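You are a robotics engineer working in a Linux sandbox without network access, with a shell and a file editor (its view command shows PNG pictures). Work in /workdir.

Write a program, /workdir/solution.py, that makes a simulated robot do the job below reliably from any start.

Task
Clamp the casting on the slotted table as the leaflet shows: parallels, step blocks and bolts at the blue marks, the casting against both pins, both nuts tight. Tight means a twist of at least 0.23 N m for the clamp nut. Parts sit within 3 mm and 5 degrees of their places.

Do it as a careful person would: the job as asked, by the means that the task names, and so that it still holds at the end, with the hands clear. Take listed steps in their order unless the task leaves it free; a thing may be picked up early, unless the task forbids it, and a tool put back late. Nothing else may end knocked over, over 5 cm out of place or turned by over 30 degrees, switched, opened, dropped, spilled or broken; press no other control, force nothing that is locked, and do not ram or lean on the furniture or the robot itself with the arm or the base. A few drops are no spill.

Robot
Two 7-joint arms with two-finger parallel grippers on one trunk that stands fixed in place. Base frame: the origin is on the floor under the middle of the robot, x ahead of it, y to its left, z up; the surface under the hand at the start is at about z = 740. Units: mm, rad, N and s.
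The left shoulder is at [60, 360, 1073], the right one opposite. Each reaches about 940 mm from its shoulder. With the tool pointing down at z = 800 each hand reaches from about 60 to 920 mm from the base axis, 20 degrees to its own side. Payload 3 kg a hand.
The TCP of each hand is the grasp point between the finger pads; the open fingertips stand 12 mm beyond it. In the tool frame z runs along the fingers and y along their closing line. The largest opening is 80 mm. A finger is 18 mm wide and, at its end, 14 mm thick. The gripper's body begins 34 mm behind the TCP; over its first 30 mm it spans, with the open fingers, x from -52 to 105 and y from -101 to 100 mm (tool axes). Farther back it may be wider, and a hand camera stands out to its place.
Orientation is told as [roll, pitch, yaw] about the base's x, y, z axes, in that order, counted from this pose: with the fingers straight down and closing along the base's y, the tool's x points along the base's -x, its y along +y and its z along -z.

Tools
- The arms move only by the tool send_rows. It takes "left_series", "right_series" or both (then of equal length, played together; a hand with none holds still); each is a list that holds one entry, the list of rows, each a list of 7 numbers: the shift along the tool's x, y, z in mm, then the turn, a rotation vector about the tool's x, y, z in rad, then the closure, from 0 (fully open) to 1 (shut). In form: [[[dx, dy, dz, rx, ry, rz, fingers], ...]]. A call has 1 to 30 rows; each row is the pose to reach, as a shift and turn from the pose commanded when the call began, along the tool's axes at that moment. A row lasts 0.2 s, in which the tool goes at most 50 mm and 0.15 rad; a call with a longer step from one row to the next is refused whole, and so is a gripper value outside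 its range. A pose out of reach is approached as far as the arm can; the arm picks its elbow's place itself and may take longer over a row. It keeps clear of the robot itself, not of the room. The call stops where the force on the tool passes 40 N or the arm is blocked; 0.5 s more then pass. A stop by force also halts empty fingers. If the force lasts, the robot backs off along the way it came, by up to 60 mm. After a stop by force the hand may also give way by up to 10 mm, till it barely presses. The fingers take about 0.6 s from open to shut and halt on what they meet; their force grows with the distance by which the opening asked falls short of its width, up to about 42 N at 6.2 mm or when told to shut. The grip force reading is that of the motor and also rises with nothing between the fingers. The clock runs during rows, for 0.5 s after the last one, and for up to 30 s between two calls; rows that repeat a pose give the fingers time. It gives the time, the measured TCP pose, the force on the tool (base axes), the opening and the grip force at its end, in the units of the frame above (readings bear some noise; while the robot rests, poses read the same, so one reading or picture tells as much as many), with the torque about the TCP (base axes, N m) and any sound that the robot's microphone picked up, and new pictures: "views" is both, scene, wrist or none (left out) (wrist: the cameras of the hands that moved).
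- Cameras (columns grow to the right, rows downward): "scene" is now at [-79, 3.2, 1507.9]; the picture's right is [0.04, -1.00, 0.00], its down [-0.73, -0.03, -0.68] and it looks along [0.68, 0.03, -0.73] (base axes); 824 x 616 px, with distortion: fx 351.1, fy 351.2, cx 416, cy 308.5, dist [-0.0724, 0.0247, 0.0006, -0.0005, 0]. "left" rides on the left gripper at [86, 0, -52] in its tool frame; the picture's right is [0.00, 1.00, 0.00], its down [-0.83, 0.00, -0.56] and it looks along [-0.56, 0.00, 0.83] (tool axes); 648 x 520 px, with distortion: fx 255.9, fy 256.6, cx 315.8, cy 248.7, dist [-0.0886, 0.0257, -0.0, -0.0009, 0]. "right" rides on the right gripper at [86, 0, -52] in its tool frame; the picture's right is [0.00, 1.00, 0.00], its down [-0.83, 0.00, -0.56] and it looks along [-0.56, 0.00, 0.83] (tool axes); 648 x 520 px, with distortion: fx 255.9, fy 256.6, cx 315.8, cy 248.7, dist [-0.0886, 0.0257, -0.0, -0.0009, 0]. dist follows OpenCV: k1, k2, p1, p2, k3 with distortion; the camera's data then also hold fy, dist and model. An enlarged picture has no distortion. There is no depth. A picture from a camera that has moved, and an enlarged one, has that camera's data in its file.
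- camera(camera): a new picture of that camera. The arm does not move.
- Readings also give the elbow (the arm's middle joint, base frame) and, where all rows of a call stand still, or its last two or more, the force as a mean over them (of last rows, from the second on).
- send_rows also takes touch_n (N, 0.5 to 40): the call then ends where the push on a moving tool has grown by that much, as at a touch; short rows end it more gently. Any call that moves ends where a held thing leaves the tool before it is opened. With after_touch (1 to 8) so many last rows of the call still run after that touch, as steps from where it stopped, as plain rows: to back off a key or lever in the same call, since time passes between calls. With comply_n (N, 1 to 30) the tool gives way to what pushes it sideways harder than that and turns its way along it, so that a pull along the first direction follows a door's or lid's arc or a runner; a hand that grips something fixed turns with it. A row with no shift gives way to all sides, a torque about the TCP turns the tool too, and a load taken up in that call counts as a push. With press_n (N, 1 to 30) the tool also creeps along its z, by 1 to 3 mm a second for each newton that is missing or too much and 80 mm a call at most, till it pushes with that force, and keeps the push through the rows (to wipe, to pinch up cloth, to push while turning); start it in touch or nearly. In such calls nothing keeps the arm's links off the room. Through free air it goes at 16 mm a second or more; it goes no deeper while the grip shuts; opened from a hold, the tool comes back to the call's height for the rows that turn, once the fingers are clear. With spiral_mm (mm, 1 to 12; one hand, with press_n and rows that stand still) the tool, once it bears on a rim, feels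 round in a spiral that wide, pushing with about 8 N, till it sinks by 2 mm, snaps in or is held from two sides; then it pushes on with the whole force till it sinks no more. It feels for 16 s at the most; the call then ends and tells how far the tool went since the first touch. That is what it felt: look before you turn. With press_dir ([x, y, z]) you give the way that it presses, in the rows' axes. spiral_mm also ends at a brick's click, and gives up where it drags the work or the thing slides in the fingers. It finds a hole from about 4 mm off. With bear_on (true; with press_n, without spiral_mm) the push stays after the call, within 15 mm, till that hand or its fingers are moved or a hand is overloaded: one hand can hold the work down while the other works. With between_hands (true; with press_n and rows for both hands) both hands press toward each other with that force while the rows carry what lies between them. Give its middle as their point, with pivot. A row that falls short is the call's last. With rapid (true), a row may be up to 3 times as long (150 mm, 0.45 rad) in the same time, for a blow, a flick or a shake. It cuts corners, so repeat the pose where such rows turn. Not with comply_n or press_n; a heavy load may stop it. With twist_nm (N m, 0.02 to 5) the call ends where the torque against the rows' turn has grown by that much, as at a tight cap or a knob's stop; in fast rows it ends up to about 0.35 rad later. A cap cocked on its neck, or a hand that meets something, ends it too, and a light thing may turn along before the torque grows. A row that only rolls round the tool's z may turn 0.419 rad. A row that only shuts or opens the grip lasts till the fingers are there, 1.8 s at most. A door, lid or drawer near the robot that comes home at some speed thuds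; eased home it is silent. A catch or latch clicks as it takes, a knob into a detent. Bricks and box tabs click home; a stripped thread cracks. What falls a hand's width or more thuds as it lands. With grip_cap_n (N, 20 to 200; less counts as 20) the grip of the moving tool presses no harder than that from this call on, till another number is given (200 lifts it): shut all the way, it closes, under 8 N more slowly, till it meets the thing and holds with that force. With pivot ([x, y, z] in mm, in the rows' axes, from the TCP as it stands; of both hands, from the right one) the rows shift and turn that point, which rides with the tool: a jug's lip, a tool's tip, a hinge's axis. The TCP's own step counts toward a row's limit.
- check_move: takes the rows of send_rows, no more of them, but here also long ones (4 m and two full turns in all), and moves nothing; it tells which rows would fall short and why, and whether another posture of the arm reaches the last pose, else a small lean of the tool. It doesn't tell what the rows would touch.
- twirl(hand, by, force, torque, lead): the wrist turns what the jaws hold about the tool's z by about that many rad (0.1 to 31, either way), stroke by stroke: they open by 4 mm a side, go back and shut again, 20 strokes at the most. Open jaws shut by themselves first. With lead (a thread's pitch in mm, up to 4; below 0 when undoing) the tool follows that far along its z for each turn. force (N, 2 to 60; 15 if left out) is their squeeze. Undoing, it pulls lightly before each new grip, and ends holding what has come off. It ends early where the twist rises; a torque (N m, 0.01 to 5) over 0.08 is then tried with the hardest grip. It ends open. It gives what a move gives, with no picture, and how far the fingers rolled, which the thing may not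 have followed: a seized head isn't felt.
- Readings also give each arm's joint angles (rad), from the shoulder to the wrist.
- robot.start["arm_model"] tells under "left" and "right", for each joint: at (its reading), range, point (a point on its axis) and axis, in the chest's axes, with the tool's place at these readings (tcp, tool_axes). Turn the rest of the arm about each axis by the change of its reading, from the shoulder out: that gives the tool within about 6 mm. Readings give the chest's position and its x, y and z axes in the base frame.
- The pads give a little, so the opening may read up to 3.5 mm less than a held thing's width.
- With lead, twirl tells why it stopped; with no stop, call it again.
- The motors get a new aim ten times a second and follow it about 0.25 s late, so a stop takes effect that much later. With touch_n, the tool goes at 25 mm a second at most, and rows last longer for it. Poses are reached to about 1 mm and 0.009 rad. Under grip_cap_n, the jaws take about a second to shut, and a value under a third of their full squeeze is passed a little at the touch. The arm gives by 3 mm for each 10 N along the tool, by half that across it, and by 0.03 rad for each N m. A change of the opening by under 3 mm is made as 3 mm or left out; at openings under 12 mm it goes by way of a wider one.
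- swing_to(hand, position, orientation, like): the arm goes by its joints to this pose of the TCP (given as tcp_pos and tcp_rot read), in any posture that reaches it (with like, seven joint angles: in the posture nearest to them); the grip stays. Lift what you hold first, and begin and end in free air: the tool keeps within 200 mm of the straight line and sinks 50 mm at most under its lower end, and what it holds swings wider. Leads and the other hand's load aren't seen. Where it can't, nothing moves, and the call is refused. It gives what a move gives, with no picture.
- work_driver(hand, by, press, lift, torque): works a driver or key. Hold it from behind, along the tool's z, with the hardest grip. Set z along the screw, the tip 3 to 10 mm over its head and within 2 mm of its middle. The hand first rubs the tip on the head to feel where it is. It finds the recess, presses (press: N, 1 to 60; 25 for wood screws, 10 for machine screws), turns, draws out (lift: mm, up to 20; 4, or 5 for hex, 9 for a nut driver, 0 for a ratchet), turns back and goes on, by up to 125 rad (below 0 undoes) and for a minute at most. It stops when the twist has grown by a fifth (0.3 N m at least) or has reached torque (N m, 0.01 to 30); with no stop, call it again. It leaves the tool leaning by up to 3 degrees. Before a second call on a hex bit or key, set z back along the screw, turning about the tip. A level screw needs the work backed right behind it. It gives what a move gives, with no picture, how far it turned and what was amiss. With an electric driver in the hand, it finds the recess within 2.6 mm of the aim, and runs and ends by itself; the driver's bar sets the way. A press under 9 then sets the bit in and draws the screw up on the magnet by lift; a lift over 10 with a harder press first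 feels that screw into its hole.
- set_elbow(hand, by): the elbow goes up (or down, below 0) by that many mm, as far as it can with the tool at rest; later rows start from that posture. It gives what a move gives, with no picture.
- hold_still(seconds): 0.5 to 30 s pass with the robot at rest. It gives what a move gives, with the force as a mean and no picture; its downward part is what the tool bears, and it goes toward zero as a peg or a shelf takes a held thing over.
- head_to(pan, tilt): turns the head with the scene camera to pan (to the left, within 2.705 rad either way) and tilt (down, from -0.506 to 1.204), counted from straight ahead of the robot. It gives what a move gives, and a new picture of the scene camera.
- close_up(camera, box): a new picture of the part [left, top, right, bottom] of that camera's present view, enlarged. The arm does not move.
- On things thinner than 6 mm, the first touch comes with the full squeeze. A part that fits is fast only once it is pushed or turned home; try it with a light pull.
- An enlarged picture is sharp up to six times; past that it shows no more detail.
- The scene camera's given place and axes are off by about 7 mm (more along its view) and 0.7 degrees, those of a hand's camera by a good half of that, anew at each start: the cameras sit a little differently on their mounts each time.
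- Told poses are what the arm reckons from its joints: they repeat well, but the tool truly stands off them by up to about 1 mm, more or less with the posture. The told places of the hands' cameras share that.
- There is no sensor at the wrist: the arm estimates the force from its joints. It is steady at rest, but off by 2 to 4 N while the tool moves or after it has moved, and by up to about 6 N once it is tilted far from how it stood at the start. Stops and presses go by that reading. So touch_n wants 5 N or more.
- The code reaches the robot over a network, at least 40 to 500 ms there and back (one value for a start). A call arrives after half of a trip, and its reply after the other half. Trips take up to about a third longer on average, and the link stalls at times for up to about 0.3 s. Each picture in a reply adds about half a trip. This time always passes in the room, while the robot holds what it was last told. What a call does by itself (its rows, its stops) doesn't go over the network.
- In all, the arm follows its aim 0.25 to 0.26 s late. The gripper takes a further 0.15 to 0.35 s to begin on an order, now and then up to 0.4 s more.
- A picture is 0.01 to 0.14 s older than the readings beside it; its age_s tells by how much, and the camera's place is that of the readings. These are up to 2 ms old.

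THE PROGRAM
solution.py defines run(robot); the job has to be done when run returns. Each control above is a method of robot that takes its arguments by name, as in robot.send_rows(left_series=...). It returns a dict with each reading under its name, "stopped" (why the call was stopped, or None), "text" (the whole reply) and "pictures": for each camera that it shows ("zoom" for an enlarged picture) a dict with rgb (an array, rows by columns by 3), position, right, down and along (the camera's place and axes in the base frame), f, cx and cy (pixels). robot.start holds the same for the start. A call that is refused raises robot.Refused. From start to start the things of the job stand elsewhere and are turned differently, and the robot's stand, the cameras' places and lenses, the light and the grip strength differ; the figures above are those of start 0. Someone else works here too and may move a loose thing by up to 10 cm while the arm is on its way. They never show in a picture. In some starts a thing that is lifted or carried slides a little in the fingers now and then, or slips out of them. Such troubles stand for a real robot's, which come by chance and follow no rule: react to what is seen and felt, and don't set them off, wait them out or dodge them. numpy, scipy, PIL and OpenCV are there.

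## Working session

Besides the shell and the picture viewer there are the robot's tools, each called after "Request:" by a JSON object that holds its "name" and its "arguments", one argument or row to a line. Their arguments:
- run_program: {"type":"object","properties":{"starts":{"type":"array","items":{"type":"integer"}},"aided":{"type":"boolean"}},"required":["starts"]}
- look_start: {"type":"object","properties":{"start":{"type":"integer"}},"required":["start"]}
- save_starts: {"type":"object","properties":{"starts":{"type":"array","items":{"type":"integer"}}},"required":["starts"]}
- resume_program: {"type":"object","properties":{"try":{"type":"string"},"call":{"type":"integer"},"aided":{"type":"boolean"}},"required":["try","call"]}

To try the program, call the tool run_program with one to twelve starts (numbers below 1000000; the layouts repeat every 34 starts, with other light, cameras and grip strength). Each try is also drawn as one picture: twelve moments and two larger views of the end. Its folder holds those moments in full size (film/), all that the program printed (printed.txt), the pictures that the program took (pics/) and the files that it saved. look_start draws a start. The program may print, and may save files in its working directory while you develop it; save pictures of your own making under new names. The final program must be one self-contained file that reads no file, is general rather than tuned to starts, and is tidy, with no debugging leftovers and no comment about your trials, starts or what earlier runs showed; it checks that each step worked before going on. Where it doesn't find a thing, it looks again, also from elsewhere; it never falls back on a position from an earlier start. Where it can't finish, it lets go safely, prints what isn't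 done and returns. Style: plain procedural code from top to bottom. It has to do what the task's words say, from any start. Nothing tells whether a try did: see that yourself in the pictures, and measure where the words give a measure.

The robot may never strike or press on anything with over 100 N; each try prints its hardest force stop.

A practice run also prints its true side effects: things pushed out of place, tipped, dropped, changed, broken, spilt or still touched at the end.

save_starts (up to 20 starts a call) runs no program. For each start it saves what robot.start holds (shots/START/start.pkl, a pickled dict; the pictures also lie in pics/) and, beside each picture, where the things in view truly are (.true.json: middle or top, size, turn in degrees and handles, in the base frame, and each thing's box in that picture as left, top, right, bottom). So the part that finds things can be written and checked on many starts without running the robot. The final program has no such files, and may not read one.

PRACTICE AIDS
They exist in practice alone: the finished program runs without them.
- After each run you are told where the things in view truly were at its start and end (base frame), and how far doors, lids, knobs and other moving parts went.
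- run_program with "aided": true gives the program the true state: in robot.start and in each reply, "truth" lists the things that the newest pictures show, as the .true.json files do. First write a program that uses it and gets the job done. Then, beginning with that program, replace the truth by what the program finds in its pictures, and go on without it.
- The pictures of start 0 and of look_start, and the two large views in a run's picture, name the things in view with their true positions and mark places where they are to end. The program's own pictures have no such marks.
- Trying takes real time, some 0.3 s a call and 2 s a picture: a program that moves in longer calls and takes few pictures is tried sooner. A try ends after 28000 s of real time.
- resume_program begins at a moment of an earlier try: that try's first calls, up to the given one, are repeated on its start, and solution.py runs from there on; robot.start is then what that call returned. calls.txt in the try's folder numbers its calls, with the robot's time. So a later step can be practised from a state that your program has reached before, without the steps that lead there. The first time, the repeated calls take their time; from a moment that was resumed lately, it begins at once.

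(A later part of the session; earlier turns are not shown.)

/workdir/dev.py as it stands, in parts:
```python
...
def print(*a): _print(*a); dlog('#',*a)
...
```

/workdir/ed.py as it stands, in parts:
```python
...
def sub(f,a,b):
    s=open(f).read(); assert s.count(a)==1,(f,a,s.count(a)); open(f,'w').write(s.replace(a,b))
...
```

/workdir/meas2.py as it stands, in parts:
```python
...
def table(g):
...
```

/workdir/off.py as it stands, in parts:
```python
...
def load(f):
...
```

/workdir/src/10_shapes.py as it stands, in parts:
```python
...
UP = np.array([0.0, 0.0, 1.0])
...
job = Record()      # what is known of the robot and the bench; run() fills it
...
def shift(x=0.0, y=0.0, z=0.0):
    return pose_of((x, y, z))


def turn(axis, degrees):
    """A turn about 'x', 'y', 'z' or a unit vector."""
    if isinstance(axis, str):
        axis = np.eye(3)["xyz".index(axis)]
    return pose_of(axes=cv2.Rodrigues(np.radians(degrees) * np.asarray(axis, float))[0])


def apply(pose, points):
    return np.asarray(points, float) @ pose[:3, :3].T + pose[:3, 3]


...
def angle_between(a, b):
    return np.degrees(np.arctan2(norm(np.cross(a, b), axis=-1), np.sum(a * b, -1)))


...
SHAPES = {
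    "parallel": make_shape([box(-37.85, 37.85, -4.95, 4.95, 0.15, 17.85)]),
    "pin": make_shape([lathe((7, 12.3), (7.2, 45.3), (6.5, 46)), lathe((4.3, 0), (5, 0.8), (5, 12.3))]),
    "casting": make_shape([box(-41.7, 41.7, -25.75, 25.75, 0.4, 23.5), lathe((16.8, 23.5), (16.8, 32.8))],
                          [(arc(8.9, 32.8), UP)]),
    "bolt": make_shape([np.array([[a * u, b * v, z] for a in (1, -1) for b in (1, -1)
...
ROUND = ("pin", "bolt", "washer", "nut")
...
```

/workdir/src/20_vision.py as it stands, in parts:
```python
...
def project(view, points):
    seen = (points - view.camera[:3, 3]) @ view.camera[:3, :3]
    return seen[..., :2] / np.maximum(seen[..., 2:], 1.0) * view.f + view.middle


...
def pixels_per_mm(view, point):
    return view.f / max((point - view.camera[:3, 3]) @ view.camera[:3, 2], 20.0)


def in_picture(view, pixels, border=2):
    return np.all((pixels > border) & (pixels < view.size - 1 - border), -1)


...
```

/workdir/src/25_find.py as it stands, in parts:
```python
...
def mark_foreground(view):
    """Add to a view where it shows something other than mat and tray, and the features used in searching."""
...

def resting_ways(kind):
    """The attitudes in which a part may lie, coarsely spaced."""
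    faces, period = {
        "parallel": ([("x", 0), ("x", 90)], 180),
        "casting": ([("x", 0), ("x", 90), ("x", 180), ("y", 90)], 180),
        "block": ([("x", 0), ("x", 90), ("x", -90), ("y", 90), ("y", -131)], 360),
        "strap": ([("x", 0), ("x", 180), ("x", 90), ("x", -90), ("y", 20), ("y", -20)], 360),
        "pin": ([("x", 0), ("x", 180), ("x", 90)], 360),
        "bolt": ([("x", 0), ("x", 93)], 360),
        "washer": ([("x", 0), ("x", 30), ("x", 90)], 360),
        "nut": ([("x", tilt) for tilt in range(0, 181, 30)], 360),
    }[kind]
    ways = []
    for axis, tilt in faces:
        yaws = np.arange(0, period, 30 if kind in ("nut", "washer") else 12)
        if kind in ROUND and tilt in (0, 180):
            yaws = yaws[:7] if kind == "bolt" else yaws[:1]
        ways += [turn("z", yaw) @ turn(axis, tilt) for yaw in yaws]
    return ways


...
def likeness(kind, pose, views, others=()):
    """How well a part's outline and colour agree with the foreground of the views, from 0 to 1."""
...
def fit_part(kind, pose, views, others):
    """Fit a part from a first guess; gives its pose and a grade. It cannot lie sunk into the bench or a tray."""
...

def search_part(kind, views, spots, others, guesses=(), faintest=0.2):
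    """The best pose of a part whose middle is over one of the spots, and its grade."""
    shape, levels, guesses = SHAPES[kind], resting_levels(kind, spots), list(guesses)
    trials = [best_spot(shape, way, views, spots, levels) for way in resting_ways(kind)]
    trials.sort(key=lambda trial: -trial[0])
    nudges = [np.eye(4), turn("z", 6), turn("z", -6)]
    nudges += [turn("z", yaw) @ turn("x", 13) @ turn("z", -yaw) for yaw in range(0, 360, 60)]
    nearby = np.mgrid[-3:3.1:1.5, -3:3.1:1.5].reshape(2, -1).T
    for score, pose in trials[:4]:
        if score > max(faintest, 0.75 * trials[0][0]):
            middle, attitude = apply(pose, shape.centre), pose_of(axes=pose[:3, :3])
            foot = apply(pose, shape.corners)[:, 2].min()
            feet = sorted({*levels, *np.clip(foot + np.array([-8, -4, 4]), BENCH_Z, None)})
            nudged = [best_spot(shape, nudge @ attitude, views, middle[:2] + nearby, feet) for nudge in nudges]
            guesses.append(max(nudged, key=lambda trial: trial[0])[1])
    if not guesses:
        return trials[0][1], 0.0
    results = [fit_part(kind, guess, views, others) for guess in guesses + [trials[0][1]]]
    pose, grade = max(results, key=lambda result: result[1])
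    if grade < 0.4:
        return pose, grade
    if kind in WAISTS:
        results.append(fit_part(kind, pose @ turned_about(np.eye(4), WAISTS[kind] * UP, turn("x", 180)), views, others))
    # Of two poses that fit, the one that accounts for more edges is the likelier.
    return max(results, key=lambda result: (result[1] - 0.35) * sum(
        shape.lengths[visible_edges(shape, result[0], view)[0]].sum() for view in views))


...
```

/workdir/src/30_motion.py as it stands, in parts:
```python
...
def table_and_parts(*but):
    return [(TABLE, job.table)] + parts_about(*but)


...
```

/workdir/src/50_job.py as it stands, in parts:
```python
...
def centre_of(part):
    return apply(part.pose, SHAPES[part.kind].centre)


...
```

View /workdir/m.png

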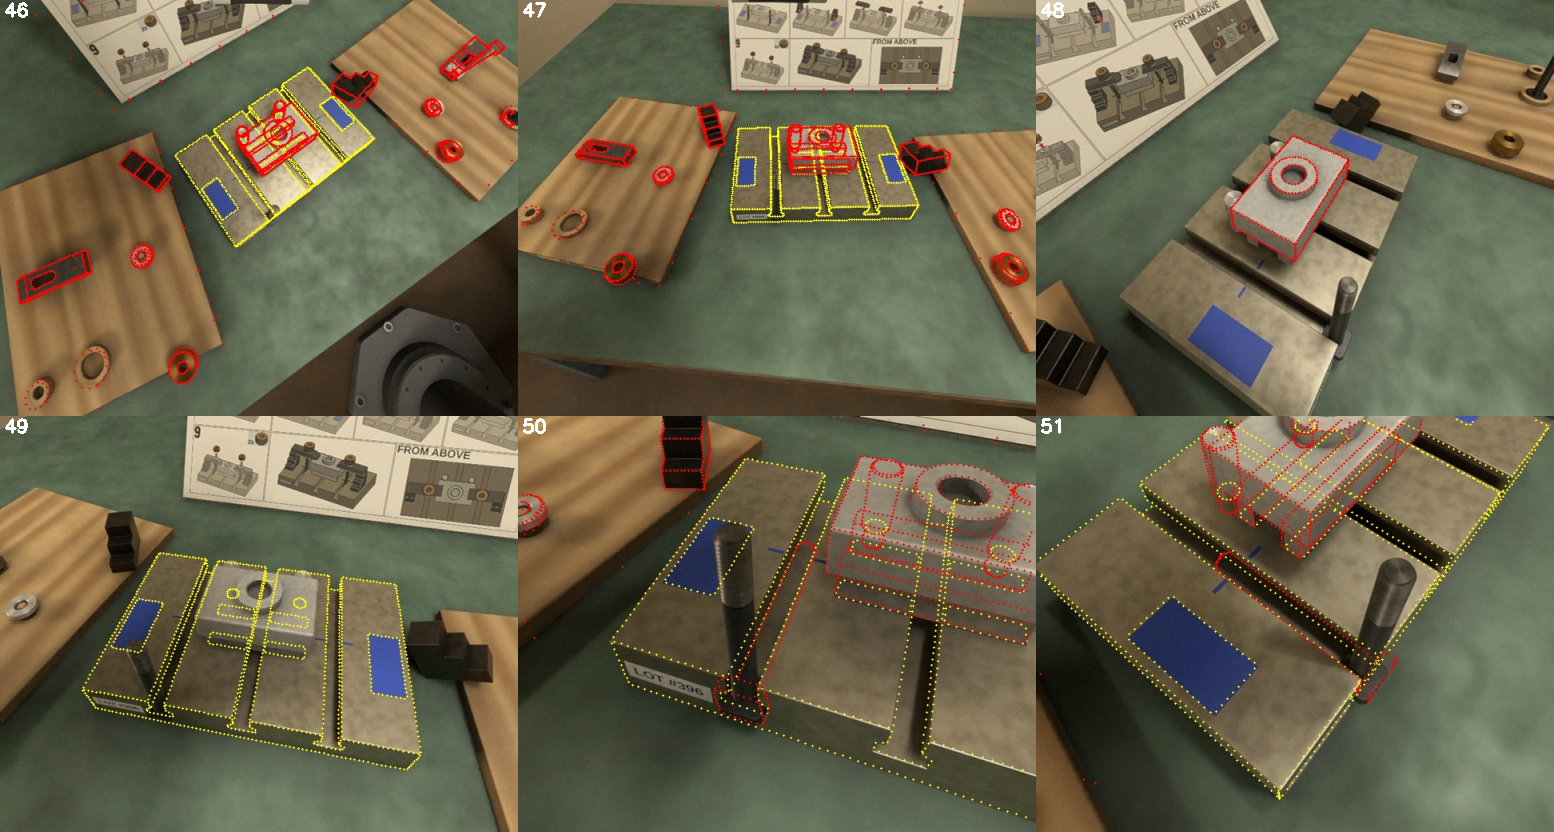

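```bash
cd /workdir && sed -n 205,258p runs/029_start55/calls.txt | cut -c1-260; ls runs/029_start55 | grep -v "^[dv][0-9]"
```

```text
205 381.8 s send_rows
206 385.2 s send_rows
207 385.4 s close_up
208 387.4 s send_rows
209 388.2 s send_rows
210 389.0 s send_rows
211 389.8 s send_rows
212 393.7 s send_rows
213 396.6 s send_rows
214 397.6 s send_rows
215 399.9 s send_rows
216 401.5 s send_rows
217 402.4 s send_rows
218 406.8 s send_rows
219 411.1 s send_rows
220 412.8 s send_rows
221 414.0 s send_rows
222 420.1 s send_rows
223 422.3 s send_rows
224 422.4 s close_up
225 424.6 s send_rows
226 425.4 s send_rows
227 426.2 s send_rows
228 427.1 s send_rows
229 431.4 s send_rows
230 433.7 s send_rows
231 434.7 s send_rows
232 437.0 s send_rows
233 438.6 s send_rows
234 439.4 s send_rows
235 440.2 s send_rows
236 441.1 s send_rows
237 445.5 s send_rows
238 447.3 s send_rows
239 448.6 s send_rows
240 451.8 s send_rows
241 453.9 s send_rows
242 454.0 s close_up
243 456.4 s send_rows
244 457.2 s send_rows
245 462.9 s send_rows
246 465.3 s send_rows
247 466.3 s send_rows
248 468.5 s send_rows
249 470.1 s send_rows
250 471.0 s send_rows
251 471.8 s send_rows
252 472.6 s send_rows
253 477.1 s send_rows
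254 479.2 s send_rows
255 481.9 s send_rows
256 482.1 s check_move
257 484.9 s send_rows
258 485.1 s close_up
calls.txt
dev.txt
film
film.png
pics
printed.txt
solution.py
```

```bash
cd /workdir && cat src/10_shapes.py | sed -n 1,200p
```

```text
"""Clamp the casting on the slotted table, step by step as the leaflet shows.

The hand cameras are calibrated on the table's blue marks. Every part is found by
fitting its shape to the edges in the pictures, gripped where the hand has room,
measured again in the fingers, set in its place and checked there.
Units are mm, N and degrees; poses are 4 x 4 matrices.
"""
from types import SimpleNamespace as Record

import cv2
import numpy as np
from numpy.linalg import inv, norm
from scipy.optimize import least_squares
from scipy.spatial import ConvexHull
from scipy.spatial.transform import Rotation

cv2.setNumThreads(1)

BENCH_Z = 740.0
HANDS = {"left": 1, "right": -1}
UP = np.array([0.0, 0.0, 1.0])
PITCH = 1.5         # of the bolts' thread
BOLT_PLAY = 1.7     # how far a nut may draw its bolt up before it is tight, with some to spare
TWIST = 0.26        # N m; a nut has to stand 0.23

job = Record()      # what is known of the robot and the bench; run() fills it


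class Trouble(Exception):
    """A step did not work out."""


# ---------------------------------------------------------------- poses

def pose_of(position=(0, 0, 0), axes=np.eye(3)):
    pose = np.eye(4)
    pose[:3, :3], pose[:3, 3] = axes, position
    return pose


def shift(x=0.0, y=0.0, z=0.0):
    return pose_of((x, y, z))


def turn(axis, degrees):
    """A turn about 'x', 'y', 'z' or a unit vector."""
    if isinstance(axis, str):
        axis = np.eye(3)["xyz".index(axis)]
    return pose_of(axes=cv2.Rodrigues(np.radians(degrees) * np.asarray(axis, float))[0])


def apply(pose, points):
    return np.asarray(points, float) @ pose[:3, :3].T + pose[:3, 3]


def turned_about(pose, point, rotation):
    return shift(*point) @ rotation @ shift(*-np.asarray(point)) @ pose


def unit(vectors):
    return vectors / np.maximum(norm(vectors, axis=-1, keepdims=True), 1e-9)


def angle_between(a, b):
    return np.degrees(np.arctan2(norm(np.cross(a, b), axis=-1), np.sum(a * b, -1)))


def bearing(vector):
    return np.degrees(np.arctan2(vector[..., 1], vector[..., 0]))


def wrap(degrees, period=360.0):
    return (degrees + period / 2) % period - period / 2


def aligning(a, b):
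    """The shortest turn that takes direction a to direction b."""
    return turn(unit(np.cross(a, b)), angle_between(a, b))


def ramp(value, low, high):
    return np.clip((value - low) / (high - low), 0, 1)


# ---------------------------------------------------------------- shapes

def box(x0, x1, y0, y1, z0, z1):
    return np.array([[x, y, z] for x in (x0, x1) for y in (y0, y1) for z in (z0, z1)], float)


def arc(radius, z, x=0.0, y=0.0, start=0, end=360, steps=24):
    angles = np.radians(np.linspace(start, end, steps + 1))
    return np.c_[x + radius * np.cos(angles), y + radius * np.sin(angles), np.full(steps + 1, z)]


def lathe(*profile, x=0.0, y=0.0, steps=24):
    """A round body from (radius, z) pairs."""
    return np.vstack([arc(radius, z, x, y, steps=steps)[:-1] for radius, z in profile])


def slab(outline, y0, y1):
    """An outline in x and z, drawn out along y."""
    return np.array([[x, y, z] for x, z in outline for y in (y0, y1)], float)


def rectangle(x0, x1, y0, y1, z):
    return np.array([[x0, y0, z], [x1, y0, z], [x1, y1, z], [x0, y1, z], [x0, y0, z]], float)


def make_shape(pieces, lines=(), spacing=2.0):
    """A solid of convex pieces, with points along its edges.

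    lines are (polyline, face normal) pairs: rims of holes and painted marks.
    Soft edges lie on round faces and show only where they form the outline.
    """
    hulls = [ConvexHull(piece) for piece in pieces]
    planes = [np.unique(hull.equations.round(5), axis=0) for hull in hulls]
    edges = []
    for index, hull in enumerate(hulls):
        normals = hull.equations[:, :3]
        for face, neighbours in enumerate(hull.neighbors):
            for corner, other in enumerate(neighbours):
                if other > face and normals[face] @ normals[other] < 0.9999:
                    a, b = hull.points[np.delete(hull.simplices[face], corner)]
                    edges.append((a, b, normals[face], normals[other], index))
    for line, normal in lines:
        edges += [(a, b, normal, normal, -1) for a, b in zip(line, line[1:])]
    rows = []
    for a, b, first, second, index in edges:
        count = max(1, int(norm(b - a) / spacing))
        rows += [np.r_[a + (b - a) * (k + 0.5) / count, unit(b - a), first, second, norm(b - a) / count, index]
                 for k in range(count)]
    rows = np.array(rows)
    for index, faces in enumerate(planes):
        seam = (rows[:, :3] @ faces[:, :3].T + faces[:, 3]).max(1) < 0.02
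        rows = rows[~seam | (rows[:, 13] == index) | (rows[:, 13] < 0)]
    corners = np.vstack(pieces)
    centre = (corners.min(0) + corners.max(0)) / 2
    balance = np.average([piece.mean(0) for piece in pieces], 0, [hull.volume for hull in hulls])
    return Record(pieces=pieces, planes=planes, corners=corners, centre=centre, balance=balance,
                  radius=norm(corners - centre, axis=1).max(), points=rows[:, :3], tangents=rows[:, 3:6],
                  first=rows[:, 6:9], second=rows[:, 9:12], lengths=rows[:, 12],
                  soft=(np.sum(rows[:, 6:9] * rows[:, 9:12], 1) > 0.94) & (rows[:, 13] >= 0))


# The slotted table: origin in the middle of its top, x along the slots toward the pin holes.
BLUE_MARKS = [(x0, x1, *sorted((side * y0, side * y1))) for side in (1, -1)
              for x0, x1, y0, y1 in ((-36, 12, 87, 111), (9, 19, 7, 38), (-19, -9, 7, 38))]
TABLE = make_shape(
    [box(-70, 70, -115, 115, -32, -19)]
    + [box(-70, 70, y0, y1, -11.5, 0) for y0, y1 in ((-115, -66), (-54, -6), (6, 54), (66, 115))]
    + [box(-70, 70, y0, y1, -19, -11.5) for y0, y1 in ((-115, -69.7), (-50.3, -9.7), (9.7, 50.3), (69.7, 115))],
    [(rectangle(*mark, 0.2), UP) for mark in BLUE_MARKS]
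    + [(arc(5.4, 0, 33, y, steps=16), UP) for y in (30, -30)], spacing=3.0)

# The parts stand upright on their origins.
SHAPES = {
    "parallel": make_shape([box(-37.85, 37.85, -4.95, 4.95, 0.15, 17.85)]),
    "pin": make_shape([lathe((7, 12.3), (7.2, 45.3), (6.5, 46)), lathe((4.3, 0), (5, 0.8), (5, 12.3))]),
    "casting": make_shape([box(-41.7, 41.7, -25.75, 25.75, 0.4, 23.5), lathe((16.8, 23.5), (16.8, 32.8))],
                          [(arc(8.9, 32.8), UP)]),
    "bolt": make_shape([np.array([[a * u, b * v, z] for a in (1, -1) for b in (1, -1)
                                  for u, v in ((8.8, 6.8), (6.8, 8.8)) for z in (0.1, 5.9)]),
                        lathe((4.9, 5.9), (4.9, 86), (4, 87))]),
    "block": make_shape([box(0, 23.9, -11.9, 11.9, 0.1, 41.9), box(-12, 0, -11.9, 11.9, 0.1, 27.9),
                         box(-23.9, -12, -11.9, 11.9, 0.1, 13.9)]),
    "strap": make_shape([slab([(38.9, 0.1), (38.9, 12.9), (-25.5, 12.9), (-38.9, 5.8), (-38.9, 0.1)], -12.9, 12.9)],
                        [(np.vstack([arc(5.8, z, 1.4, 0, -90, 90, 8), arc(3, z, -17, 2.8, 90, 180, 3),
                                     arc(3, z, -17, -2.8, 180, 270, 3), [[1.4, -5.8, z]]]), normal)
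                         for z, normal in ((12.9, UP), (0.1, -UP))]),
    "washer": make_shape([lathe((11.95, 0), (12.55, 0.6), (12.55, 4.4), (11.95, 5), steps=32)],
                         [(arc(5.9, 5), UP), (arc(5.9, 0), -UP)]),
    "nut": make_shape([lathe((13.5, 3), (14.2, 3.7), (14.2, 14.5), (14, 15.4), (13.4, 16), steps=32),
                       lathe((11.9, 0.1), (11.9, 3), steps=32)], [(arc(5.5, 16), UP), (arc(5.5, 0.1), -UP)]),
}
BOLT_HEAD, BOLT_SHANK = (make_shape([piece], spacing=1.0) for piece in SHAPES["bolt"].pieces)
ROUND = ("pin", "bolt", "washer", "nut")
WAISTS = {"casting": 12, "strap": 6.5, "nut": 9.5}      # turned over about this height, these look much the same
FOOTPRINTS = {"casting": 2700, "strap": 1000, "block": 900, "parallel": 700, "nut": 450, "bolt": 250,
              "washer": 300, "pin": 140}        # the least area of bench that each covers

# A tray has its origin in the middle of its top; on it are holders for bolt, pin, washer and strap.
TRAY_BOARD = make_shape([box(-140, 140, -110, 110, -12, 0)], spacing=4.0)
TRAYS = {side: make_shape(TRAY_BOARD.pieces
                          + [lathe((radius, 0), (radius, height), x=x, y=y * sign, steps=12)
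                             for x, y, radius, height in ((-100, 25, 17.5, 8), (-100, 80, 11.5, 10), (-15, -55, 9, 8))]
                          + [box(-5, 15, 45 * sign + y - 4, 45 * sign + y + 4, 0, 8) for y in (-28, 28)], spacing=50)
         for side, sign in HANDS.items()}

# The leaflet leans back from its origin, the middle of its lower edge.
LEAFLET = make_shape([slab([(-3, 0), (-3, 5), (139, 266), (200, 0)], -218, 218)], spacing=50)

# The hand, in the tool's frame. A finger's origin is on its pad.
FINGER = make_shape([box(-9, 9, 0, 13.7, -6.5, 12),
                     np.vstack([box(-9, 9, 0, 13.7, -7, -6.5), box(-10, 10, 11, 25.5, -24.5, -24)]),
                     box(-10, 10, 11, 25.5, -34, -24)], spacing=50)
PALM = make_shape([box(-21, 21, -101, 101, -104, -34), box(-52, -21, -17, 17, -82, -45),
                   slab([(92, -48), (108, -69), (88, -90), (21, -100), (21, -80), (71, -60)], -16, 16),
                   lathe((48, -104), (68, -170), (68, -280), steps=10)], spacing=50)
POINTING_DOWN = turn("y", 180)
```

```bash
cd /workdir && cat src/20_vision.py
```

```text
# ---------------------------------------------------------------- pictures

def make_view(picture, hand):
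    """A picture without distortion, with its camera and its colour channels."""
    rgb, f, cx, cy = picture["rgb"], picture["f"], picture["cx"], picture["cy"]
    if "dist" in picture:
        lens = np.array([[f, 0, cx], [0, picture["fy"], cy], [0, 0, 1]])
        rgb = cv2.undistort(rgb, lens, np.array(picture["dist"], float), None,
                            np.array([[f, 0, cx], [0, f, cy], [0, 0, 1]]))
    axes = Rotation.from_matrix(np.c_[picture["right"], picture["down"], picture["along"]]).as_matrix()
    told = pose_of(picture["position"], axes)
    red, green, blue = cv2.split(np.log(cv2.GaussianBlur(rgb.astype(np.float32), (0, 0), 1.0) + 4))
    warmth, blueness = red - green, blue - green
    level = np.exp(green / 2) / 10
    return Record(hand=hand, told=told, camera=told @ job.mount_error.get(hand, np.eye(4)), tool=None,
                  load=[], f=f, middle=np.array([cx, cy]), size=np.array(rgb.shape[1::-1]),
                  warmth=warmth, blueness=blueness, light=green,
                  contrast=cv2.merge([2 * level, 1.5 * level * warmth, 1.2 * level * blueness]))


def project(view, points):
    seen = (points - view.camera[:3, 3]) @ view.camera[:3, :3]
    return seen[..., :2] / np.maximum(seen[..., 2:], 1.0) * view.f + view.middle


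def sight_lines(view, pixels):
    flat = (pixels - view.middle) / view.f
    return np.concatenate([flat, np.ones_like(flat[..., :1])], -1) @ view.camera[:3, :3].T


def onto_level(view, pixels, z):
    rays, eye = sight_lines(view, pixels), view.camera[:3, 3]
    return eye + rays * (z - eye[2]) / np.minimum(rays[..., 2:], -1e-3)


def pixels_per_mm(view, point):
    return view.f / max((point - view.camera[:3, 3]) @ view.camera[:3, 2], 20.0)


def in_picture(view, pixels, border=2):
    return np.all((pixels > border) & (pixels < view.size - 1 - border), -1)


def sample(image, pixels, outside=0.0):
    return cv2.remap(image, pixels.astype(np.float32), None, cv2.INTER_LINEAR, borderValue=outside)


def silhouette(view, things):
    """The pixels covered by (shape, pose) pairs."""
    mask = np.zeros(view.size[::-1], np.uint8)
    for shape, pose in things:
        for piece in shape.pieces:
            pixels = np.clip(project(view, apply(pose, piece)), -8000, 8000)
            cv2.fillConvexPoly(mask, cv2.convexHull(np.int32(pixels * 8)), 1, cv2.LINE_8, 3)
    return mask


def grown(mask, pixels):
    """A mask grown, or shrunk, by so many pixels."""
    side = 2 * int(round(abs(pixels))) + 1
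    kernel = cv2.getStructuringElement(cv2.MORPH_ELLIPSE, (side, side))
    return (cv2.dilate if pixels > 0 else cv2.erode)(mask, kernel)


# ---------------------------------------------------------------- fitting shapes to edges

def hidden_by(shape, points, eye, margin=-0.1):
    """Which points the shape hides from the eye (all in the shape's frame)."""
    hidden = np.zeros(len(points), bool)
    near = norm(np.cross(shape.centre - eye, unit(eye - points)), axis=1) < shape.radius + 2
    if near.any():
        for faces in shape.planes:
            height = points[near] @ faces[:, :3].T + faces[:, 3] - margin
            slope = (eye - points[near]) @ faces[:, :3].T + 1e-9
            cut = -height / slope
            hidden[near] |= np.where(slope < 0, cut, 0).max(1) < np.where(slope > 0, cut, 1).min(1)
    return hidden


def visible_edges(shape, pose, view, others=()):
    """The edge points that a view shows: their numbers, pixels, directions and outline sides."""
    eye = apply(inv(pose), view.camera[:3, 3])
    first = np.sum((eye - shape.points) * shape.first, 1) > 0
    second = np.sum((eye - shape.points) * shape.second, 1) > 0
    seen = np.flatnonzero((first != second) | (first & ~shape.soft))
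    seen = seen[~hidden_by(shape, shape.points[seen], eye)]
    seen = seen[in_picture(view, project(view, apply(pose, shape.points[seen])), 4)]
    for other, other_pose, margin in others:
        frame = inv(other_pose) @ pose
        seen = seen[~hidden_by(other, apply(frame, shape.points[seen]), apply(frame, eye), margin)]
    points = shape.points[seen]
    pixels = project(view, apply(pose, points))
    along = unit(project(view, apply(pose, points + 0.1 * shape.tangents[seen])) - pixels)
    across = along[:, ::-1] * [1, -1]
    outward = project(view, apply(pose, points + 0.1 * (shape.first + shape.second)[seen])) - pixels
    across *= np.where(np.sum(across * outward, 1) < 0, -1, 1)[:, None]
    return seen, pixels, along, across, (first != second)[seen]


def measure_edges(shape, pose, view, reach, others=()):
    """Look for the picture's edges within reach of the shape's.

    Each one found gives a plane through the camera in which the shape's point must lie.
    """
    seen, pixels, along, across, outline = visible_edges(shape, pose, view, others)
    if len(seen) < 5:
        return None
    scale = pixels_per_mm(view, apply(pose, shape.centre))
    span = max(reach * scale, 2.0)
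    offsets = np.arange(-np.ceil(span) - 2, np.ceil(span) + 2.1, 0.5)
    line = pixels[:, None] + across[:, None] * offsets[:, None]
    profile = sum(sample(view.contrast, np.clip(line + k * max(1.0, 0.4 * scale) * along[:, None], 0, view.size - 1))
                  for k in (-2, -1, 0, 1, 2)) / 5
    slope, offsets = norm(profile[:, 6:] - profile[:, :-6], axis=2), offsets[3:-3]
    before, here, after = slope[:, :-2], slope[:, 1:-1], slope[:, 2:]
    appeal = np.sqrt(np.minimum(here, 0.5)) * np.exp(-0.7 * (offsets[1:-1] / span) ** 2)
    appeal *= (here >= before) & (here > after)
    best = np.arange(len(seen)), appeal.argmax(1)
    bend = np.minimum(before[best] - 2 * here[best] + after[best], -1e-6)
    offset = offsets[1:-1][best[1]] + 0.25 * np.clip((before[best] - after[best]) / bend, -2, 2)
    found = pixels + across * offset[:, None]
    normals = unit(np.cross(sight_lines(view, found), sight_lines(view, found + along)))
    strength = ramp(here[best], 0.025, 0.09) * (appeal[best] > 0)
    return Record(view=view, points=shape.points[seen], normals=normals, strength=strength, outline=outline,
                  lengths=shape.lengths[seen], blur=0.12 + 0.45 / scale)


def misses(edges, pose):
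    return np.sum((apply(pose, edges.points) - edges.view.camera[:3, 3]) * edges.normals, 1)


def fit_shape(shape, pose, views, reaches=(4, 2.5, 1.5, 1), leeway=(5, 5, 5, 10, 10, 10), frame=np.eye(3),
              others=lambda view: ()):
    """Move a shape onto the edges in the views; gives its pose and the share of edges that agree.

    leeway is how far it may plausibly shift (mm) and turn (degrees) along the frame's axes.
    """
    axes = np.kron(np.eye(2), frame)
    prior = axes @ np.diag(1 / np.r_[leeway[:3], np.radians(leeway[3:])] ** 2) @ axes.T
    moved, found = np.zeros(6), []
    for reach in reaches:
        found = [measure_edges(shape, pose, view, reach, others(view)) for view in views]
        found = [edges for edges in found if edges]
        for width in (0.6, 0.4, 0.25):
            centre = apply(pose, shape.centre)
            matrix, vector = prior.copy(), -prior @ moved
            for edges in found:
                miss = misses(edges, pose)
                weight = edges.strength * np.minimum(edges.lengths, 2) / (edges.blur ** 2 * 12)
                weight = weight / (1 + (miss / max(width * reach, 1.5 * edges.blur)) ** 2) ** 2
                rows = np.c_[edges.normals, np.cross(apply(pose, edges.points) - centre, edges.normals)]
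                matrix += rows.T @ (rows * weight[:, None])
                vector -= rows.T @ (weight * miss)
            step = np.linalg.solve(matrix, vector)
            pose = shift(*step[:3]) @ turned_about(pose, centre, pose_of(axes=cv2.Rodrigues(step[3:])[0]))
            moved += step
    agreed = total = 0.0
    for edges in found:
        weight = edges.lengths * np.where(edges.outline, 1.0, 0.5)
        agreed += np.sum(weight * edges.strength * np.exp(-0.5 * (misses(edges, pose) / (2 * edges.blur)) ** 2))
        total += weight.sum()
    return pose, agreed / (total + 10)


def ridges_of(view, scale, spread):
    """The edges of a view, smeared over so many mm, with their directions as doubled angles."""
    contrast = cv2.GaussianBlur(view.contrast, (0, 0), max(0.3, 0.27 * spread * scale))
    dx, dy = (cv2.Sobel(contrast, cv2.CV_32F, *order) / 8 for order in ((1, 0), (0, 1)))
    power = np.sum(dx * dx + dy * dy, 2) + (0.025 / max(1.0, 0.46 * spread * scale)) ** 2
    return [cv2.GaussianBlur(np.sum(part, 2) / power, (0, 0), spread * scale)
            for part in (dx * dx - dy * dy, 2 * dx * dy)]


def doubled(directions):
    return np.c_[directions[:, 0] ** 2 - directions[:, 1] ** 2, 2 * directions[:, 0] * directions[:, 1]]


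def likely_poses(shape, poses, shifts, view, others, count=4):
    """Try each pose with each shift in one view; gives the best few to start a fit from."""
    ridges = np.dstack(ridges_of(view, pixels_per_mm(view, apply(poses[0], shape.centre)), 0.5))
    trials = []
    for pose in poses:
        seen, _, _, across, _ = visible_edges(shape, pose, view, others)
        if len(seen) > 5:
            found = sample(ridges, project(view, apply(pose, shape.points[seen]) + shifts[:, None]))
            scores = np.sum(found * doubled(across), 2) @ shape.lengths[seen] / (shape.lengths[seen].sum() + 10)
            for _ in range(2):
                best = scores.argmax()
                trials.append((scores[best], shift(*shifts[best]) @ pose))
                scores[norm(shifts - shifts[best], axis=1) < 2.5] = -1
    return [pose for _, pose in sorted(trials, key=lambda trial: -trial[0])[:count]]


# ---------------------------------------------------------------- the slotted table

def calibrate_cameras(views):
    """Find each hand camera's error of mounting and the table's pose from views of the table."""
    found, tables = [], []
    for view in views:
        table, score = table_from_marks(view)
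        if score > 0.3:
            table, share = fit_shape(TABLE, table, [view], (5, 3, 2, 1.5, 1), (8, 8, 8, 1, 1, 2), others=in_the_way)
            if share > 0.3:
                found.append(measure_edges(TABLE, table, view, 1.0, in_the_way(view)))
                tables.append(table)
    if any(sum(edges.view.hand == hand for edges in found) < 2 for hand in HANDS):
        return False

    def unpack(values):
        errors = {hand: pose_of(six[:3], cv2.Rodrigues(np.radians(six[3:]))[0])
                  for hand, six in zip(HANDS, values[:12].reshape(2, 6))}
        return errors, shift(*values[12:15]) @ turn("z", values[15])

    def residuals(values):
        errors, table = unpack(values)
        rows = [values[:12] / np.tile([4, 4, 4, 0.6, 0.6, 0.6], 2) * 0.5, [40 * (values[14] - BENCH_Z - 32)]]
        for edges in found:
            seen = apply(inv(edges.view.told @ errors[edges.view.hand]) @ table, edges.points)
            rows.append(np.sum(seen * (edges.normals @ edges.view.camera[:3, :3]), 1) * edges.strength)
        return np.concatenate(rows)

    guess = np.r_[np.zeros(12), tables[0][:2, 3], BENCH_Z + 32, bearing(tables[0][:3, 0])]
    guess = least_squares(residuals, guess).x
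    job.mount_error, job.table = unpack(least_squares(residuals, guess, loss="soft_l1", f_scale=0.3).x)
    for view in views:
        view.camera = view.told @ job.mount_error[view.hand]
    return True
```

```bash
cd /workdir && cat > t33.py <<'E'
from off import *
d,V=load(glob.glob('runs/029_start55/d049_table_bolt.pkl')[0])
for v in V: mark_foreground(v)
kind='bolt'
known, tile = table_and_parts(), np.mgrid[-24:24.1:3, -24:24.1:3, 0:1].reshape(3, -1).T
print([ (apply(inv(job.table),t['centre']),t['tilt'],t['yaw']) for t in V[0].truth if t['name']=='tee bolt'])
for x in (-48,0,48):
  for y in (-96,-48,0,48,96):
    p,g=search_part(kind, V, apply(job.table, tile + [x, y, 0])[:, :2], known, faintest=0.08)
    print(x,y,round(g,2),apply(inv(job.table)@p,SHAPES[kind].centre),angle_between(p[:3,2],UP).round())
for x in range(-80,-60,3):
    p,g=fit_part(kind,job.table@shift(x,60,-19),V,known); print(x,round(g,2),apply(inv(job.table)@p,SHAPES[kind].centre),likeness(kind,p,V,known))
d,V=load(glob.glob('runs/029_start55/d051_stock.pkl')[0])
for v in V: mark_foreground(v)
known=table_and_parts(job.parts[d['focus']])
for x in range(-80,-60,3):
    p,g=fit_part(kind,job.table@shift(x,60,-19),V,known); print(x,round(g,2),apply(inv(job.table)@p,SHAPES[kind].centre),likeness(kind,p,V,known))
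E
python3 t33.py; python3 - <<'E'
import glob,re,numpy as np
for f in sorted(glob.glob('/workdir/runs/02[3-9]*/dev.txt')):
    t=open(f).read()
    v=[float(x) for x in re.findall(r'measure_table.*dyaw (\S+)',t)]
    if v: print(f.split('/')[-2],np.percentile(v,[10,50,90]).round(1),end=' | ')
E
```

```text
[(array([-66.17,  59.59,  27.95]), 0, -84.0), (array([-163.3 , -307.72,   26.95]), 0, -81.0)]
-48 -96 0.0 [ -68.26 -120.15   64.75] 97.0
-48 -48 0.0 [-64.18 -59.73  71.42] 93.0
-48 0 0.02 [-63.61  23.22 -20.95] 85.0
-48 48 0.39 [-66.21  59.3   46.83] 1.0
-48 96 0.11 [-23.82 116.    29.98] 92.0
0 -96 0.27 [   4.4  -100.79   23.78] 104.0
0 -48 0.21 [-10.53 -40.76  65.14] 93.0
0 0 0.32 [-27.38 -14.29  20.24] 96.0
0 48 0.42 [-20.11  58.94   5.1 ] 92.0
0 96 0.0 [-15.9  118.88  41.03] 108.0
48 -96 0.12 [  21.41 -120.47   14.56] 82.0
48 -48 0.0 [ 26.91 -50.7   69.81] 93.0
48 0 0.0 [72.    3.   65.07] 93.0
48 48 0.0 [ 28.52  53.66 -14.  ] 89.0
48 96 0.0 [ 28.84 114.48  61.51] 105.0
-80 0.0 [-79.71  59.38  26.29] 0.0
-77 0.0 [-76.79  61.75  25.4 ] 0.0
-74 0.0 [-75.81  58.44  26.44] 0.0
-71 0.0 [-70.35  59.95  24.11] 0.0
-68 0.83 [-66.35  60.05  24.9 ] 0.9997388
-65 0.83 [-66.31  59.96  24.88] 0.99973345
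-62 0.28 [-61.27  60.84  24.14] 0.85
-80 0.0 [-78.85  59.58  24.47] 0.0
-77 0.0 [-76.97  60.32  25.59] 0.0
-74 0.0 [-72.32  58.33  25.29] 0.0
-71 0.09 [-70.4   59.04  25.9 ] 0.16468486
-68 0.83 [-67.11  60.43  25.07] 1.0
-65 0.83 [-67.11  60.43  25.07] 1.0
-62 0.45 [-62.31  62.61  25.59] 0.85
023_start17 [-0.4 -0.4  0.6] | 023_start18 [-0.3 -0.2 -0.2] | 023_start19 [-0.1  0.   0.1] | 023_start37 [-0.8 -0.7 -0.7] | 023_start38 [1.  1.1 1.1] | 023_start47 [-0.5 -0.5 -0.4] | 024_start39 [-0.6 -0.5 -0.4] | 024_start40 [-0.8 -0.8 -0.7] | 024_start42 [-1.1 -1.  -1. ] | 024_start43 [1.1 1.3 1.4] | 024_start47 [-0.4 -0.4 -0.4] | 024_start81 [-1.  -0.2 -0.2] | 025_start34 [0.2 0.3 0.3] | 025_start46 [-0.5 -0.5 -0.4] | 025_start48 [-0.3 -0.2 -0.1] | 025_start49 [-1.1 -1.1 -1. ] | 025_start50 [-0.6  0.3  0.4] | 025_start73 [0.1 0.2 0.2] | 026_start107 [0.1 0.2 0.2] | 026_start51 [-0.7 -0.6 -0.6] | 026_start52 [0.3 0.3 0.4] | 026_start53 [0.8 0.9 1. ] | 026_start69 [0.5 0.6 0.6] | 026_start70 [-0.1 -0.1  0. ] | 027_start107 [-0.4 -0.4 -0.3] | 027_start71 [-0.1 -0.1  0. ] | 027_start72 [-0.2 -0.2 -0.1] | 027_start73 [0.  0.  0.1] | 027_start74 [-0.1  0.1  0.2] | 027_start75 [-0.2 -0.1  0. ] | 029_start54 [-1.3 -1.2 -1.1] | 029_start55 [-1.  -0.9 -0.4] | 029_start56 [-0.1  0.   0.1] | 029_start57 [-0.3 -0.2 -0.2] | 029_start88 [-0.3 -0.3 -0.2] | 029_start90 [-0.4 -0.3 -0.3] | 
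```

```bash
cd /workdir && cp -r src src_bak29 && cat ed.py && python3 - <<'E'
from ed import *
sub(F,'''def resting_ways(kind):
    """The attitudes in which a part may lie, coarsely spaced."""''','''def resting_ways(kind, leaning):
    """The attitudes in which a part may lie, or lean on something, coarsely spaced."""''')
sub(F,'''    ways = []
    for axis, tilt in faces:
        yaws = np.arange(0, period, 30 if kind in ("nut", "washer") else 12)
        if kind in ROUND and tilt in (0, 180):
            yaws = yaws[:7] if kind == "bolt" else yaws[:1]
        ways += [turn("z", yaw) @ turn(axis, tilt) for yaw in yaws]
''','''    leans = [turn(axis, lean) for axis in "xy" for lean in (30, -30)] if leaning else [np.eye(4)]
    ways = []
    for axis, tilt in faces:
        yaws = np.arange(0, period, 30 if kind in ("nut", "washer") else 12)
        if kind in ROUND and tilt in (0, 180):
            yaws = yaws[:7] if kind == "bolt" else yaws[:1]
        ways += [turn("z", yaw) @ lean @ turn(axis, tilt) for yaw in yaws for lean in leans]
''')
sub(F,'''guesses=(), faintest=0.2):''','''guesses=(), faintest=0.2, leaning=False):''')
sub(F,'''for way in resting_ways(kind)]''','''for way in resting_ways(kind, leaning)]''')
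E
cat > t34.py <<'E'
from off import *
for f in sorted(glob.glob('runs/029_start55/d*_stock.pkl')):
    n=int(f.split('/')[-1][1:4])
    if n not in (12,47,81,96,104,108,110,112,114,118,120) and not 150<n<175: continue
    d,V=load(f)
    for v in V: mark_foreground(v)
    c=np.array([736,-7,771.])
    if not all(in_picture(v,project(v,c)) for v in V): continue
    job.parts=[p for p in job.parts if norm(centre_of(p)-c)>25]
    spots = c[:2]+[2,3] + np.mgrid[-15:15.1:2.5, -15:15.1:2.5].reshape(2, -1).T
    out=[]
    for l in (False,True):
        t=time.time(); p,g=search_part('block',V,spots,table_and_parts(),leaning=l)
        out.append(f'{g:.2f} {apply(p,SHAPES["block"].centre)-c} tilt {angle_between(p[:3,2],UP):.0f} like {likeness("block",p,V,table_and_parts()):.2f} {time.time()-t:.1f}s')
    print(n,f'{pixels_per_mm(V[0],c):.1f}',*out,sep=' | ')
E
python3 t34.py
```

```text
import re
def sub(f,a,b):
    s=open(f).read(); assert s.count(a)==1,(f,a,s.count(a)); open(f,'w').write(s.replace(a,b))
def func(f,name,new):
    s=open(f).read(); m=re.search(r'^def '+name+r'\(.*?(?=^\n\n|\Z)',s,re.S|re.M); assert m,name
    open(f,'w').write(s[:m.start()]+new.strip('\n')+'\n'+s[m.end():] if new else s[:m.start()]+s[m.end()+2:])
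S,V,F,M,P,J=['/workdir/src/'+n+'.py' for n in '10_shapes 20_vision 25_find 30_motion 40_plan 50_job'.split()]
D='/workdir/dev.py'
12 | 0.9 | 0.00 [ -6.32  -5.21 -12.8 ] tilt 138 like 0.00 0.3s | 0.00 [-5.82 -7.85 -7.24] tilt 105 like 0.00 0.9s
47 | 0.9 | 0.50 [ 0.44 -0.89 -6.85] tilt 88 like 0.95 0.4s | 0.72 [-4.32 -2.39 -2.15] tilt 35 like 0.93 1.1s
81 | 0.9 | 0.40 [ -6.98  -1.91 -12.33] tilt 131 like 0.81 0.4s | 0.71 [-4.44 -0.91 -1.19] tilt 34 like 0.94 1.0s
96 | 0.9 | 0.46 [ -7.12  -1.38 -10.24] tilt 132 like 0.84 0.4s | 0.74 [-4.03 -0.81 -0.99] tilt 33 like 0.97 1.0s
104 | 2.9 | 0.37 [ 0.3   0.48 -5.37] tilt 96 like 0.87 0.5s | 0.67 [-1.36  0.62 -2.86] tilt 37 like 0.91 1.0s
108 | 0.8 | 0.54 [-0.29 -2.63 -6.1 ] tilt 92 like 0.97 0.4s | 0.75 [-3.88 -2.04 -2.47] tilt 34 like 0.98 1.0s
110 | 3.0 | 0.35 [ 1.16  0.26 -6.73] tilt 96 like 0.86 0.5s | 0.70 [-1.42  0.26 -2.61] tilt 37 like 0.89 1.1s
112 | 0.9 | 0.61 [-0.42 -3.67 -3.92] tilt 74 like 0.95 0.4s | 0.60 [-0.8  -4.08 -2.91] tilt 71 like 0.95 1.0s
114 | 2.9 | 0.25 [  1.62  17.2  -17.03] tilt 134 like 0.62 0.5s | 0.45 [-1.44  0.59 -3.41] tilt 36 like 0.79 1.2s
118 | 1.0 | 0.59 [-10.11   5.01  -0.38] tilt 131 like 0.89 0.4s | 0.78 [-4.71  1.31  0.8 ] tilt 34 like 0.97 1.0s
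120 | 2.7 | 0.36 [ 0.03  0.3  -4.4 ] tilt 95 like 0.86 0.4s | 0.70 [-1.39  0.56 -2.65] tilt 36 like 0.89 1.0s
154 | 0.9 | 0.45 [-1.23 -4.41  0.05] tilt 14 like 0.93 0.4s | 0.53 [-1.75 -5.65 -1.08] tilt 38 like 0.90 1.0s
162 | 0.8 | 0.55 [ 2.96 -7.55 -6.75] tilt 77 like 0.96 0.4s | 0.76 [-4.97 -1.68 -1.45] tilt 33 like 0.97 1.0s
166 | 2.9 | 0.25 [  1.32  17.83 -15.01] tilt 136 like 0.60 0.4s | 0.51 [-1.33  0.66 -3.06] tilt 36 like 0.75 1.2s
168 | 0.9 | 0.59 [-0.88 -3.62 -2.77] tilt 72 like 0.95 0.4s | 0.48 [-0.41 -1.29 -3.35] tilt 38 like 0.94 1.0s
170 | 2.9 | 0.32 [  1.37  13.71 -17.01] tilt 129 like 0.74 0.5s | 0.59 [-1.28  0.5  -2.98] tilt 36 like 0.81 1.2s
174 | 1.0 | 0.59 [-10.2    5.77   0.03] tilt 132 like 0.89 0.4s | 0.81 [-4.01  0.37 -1.19] tilt 34 like 0.97 1.0s
```

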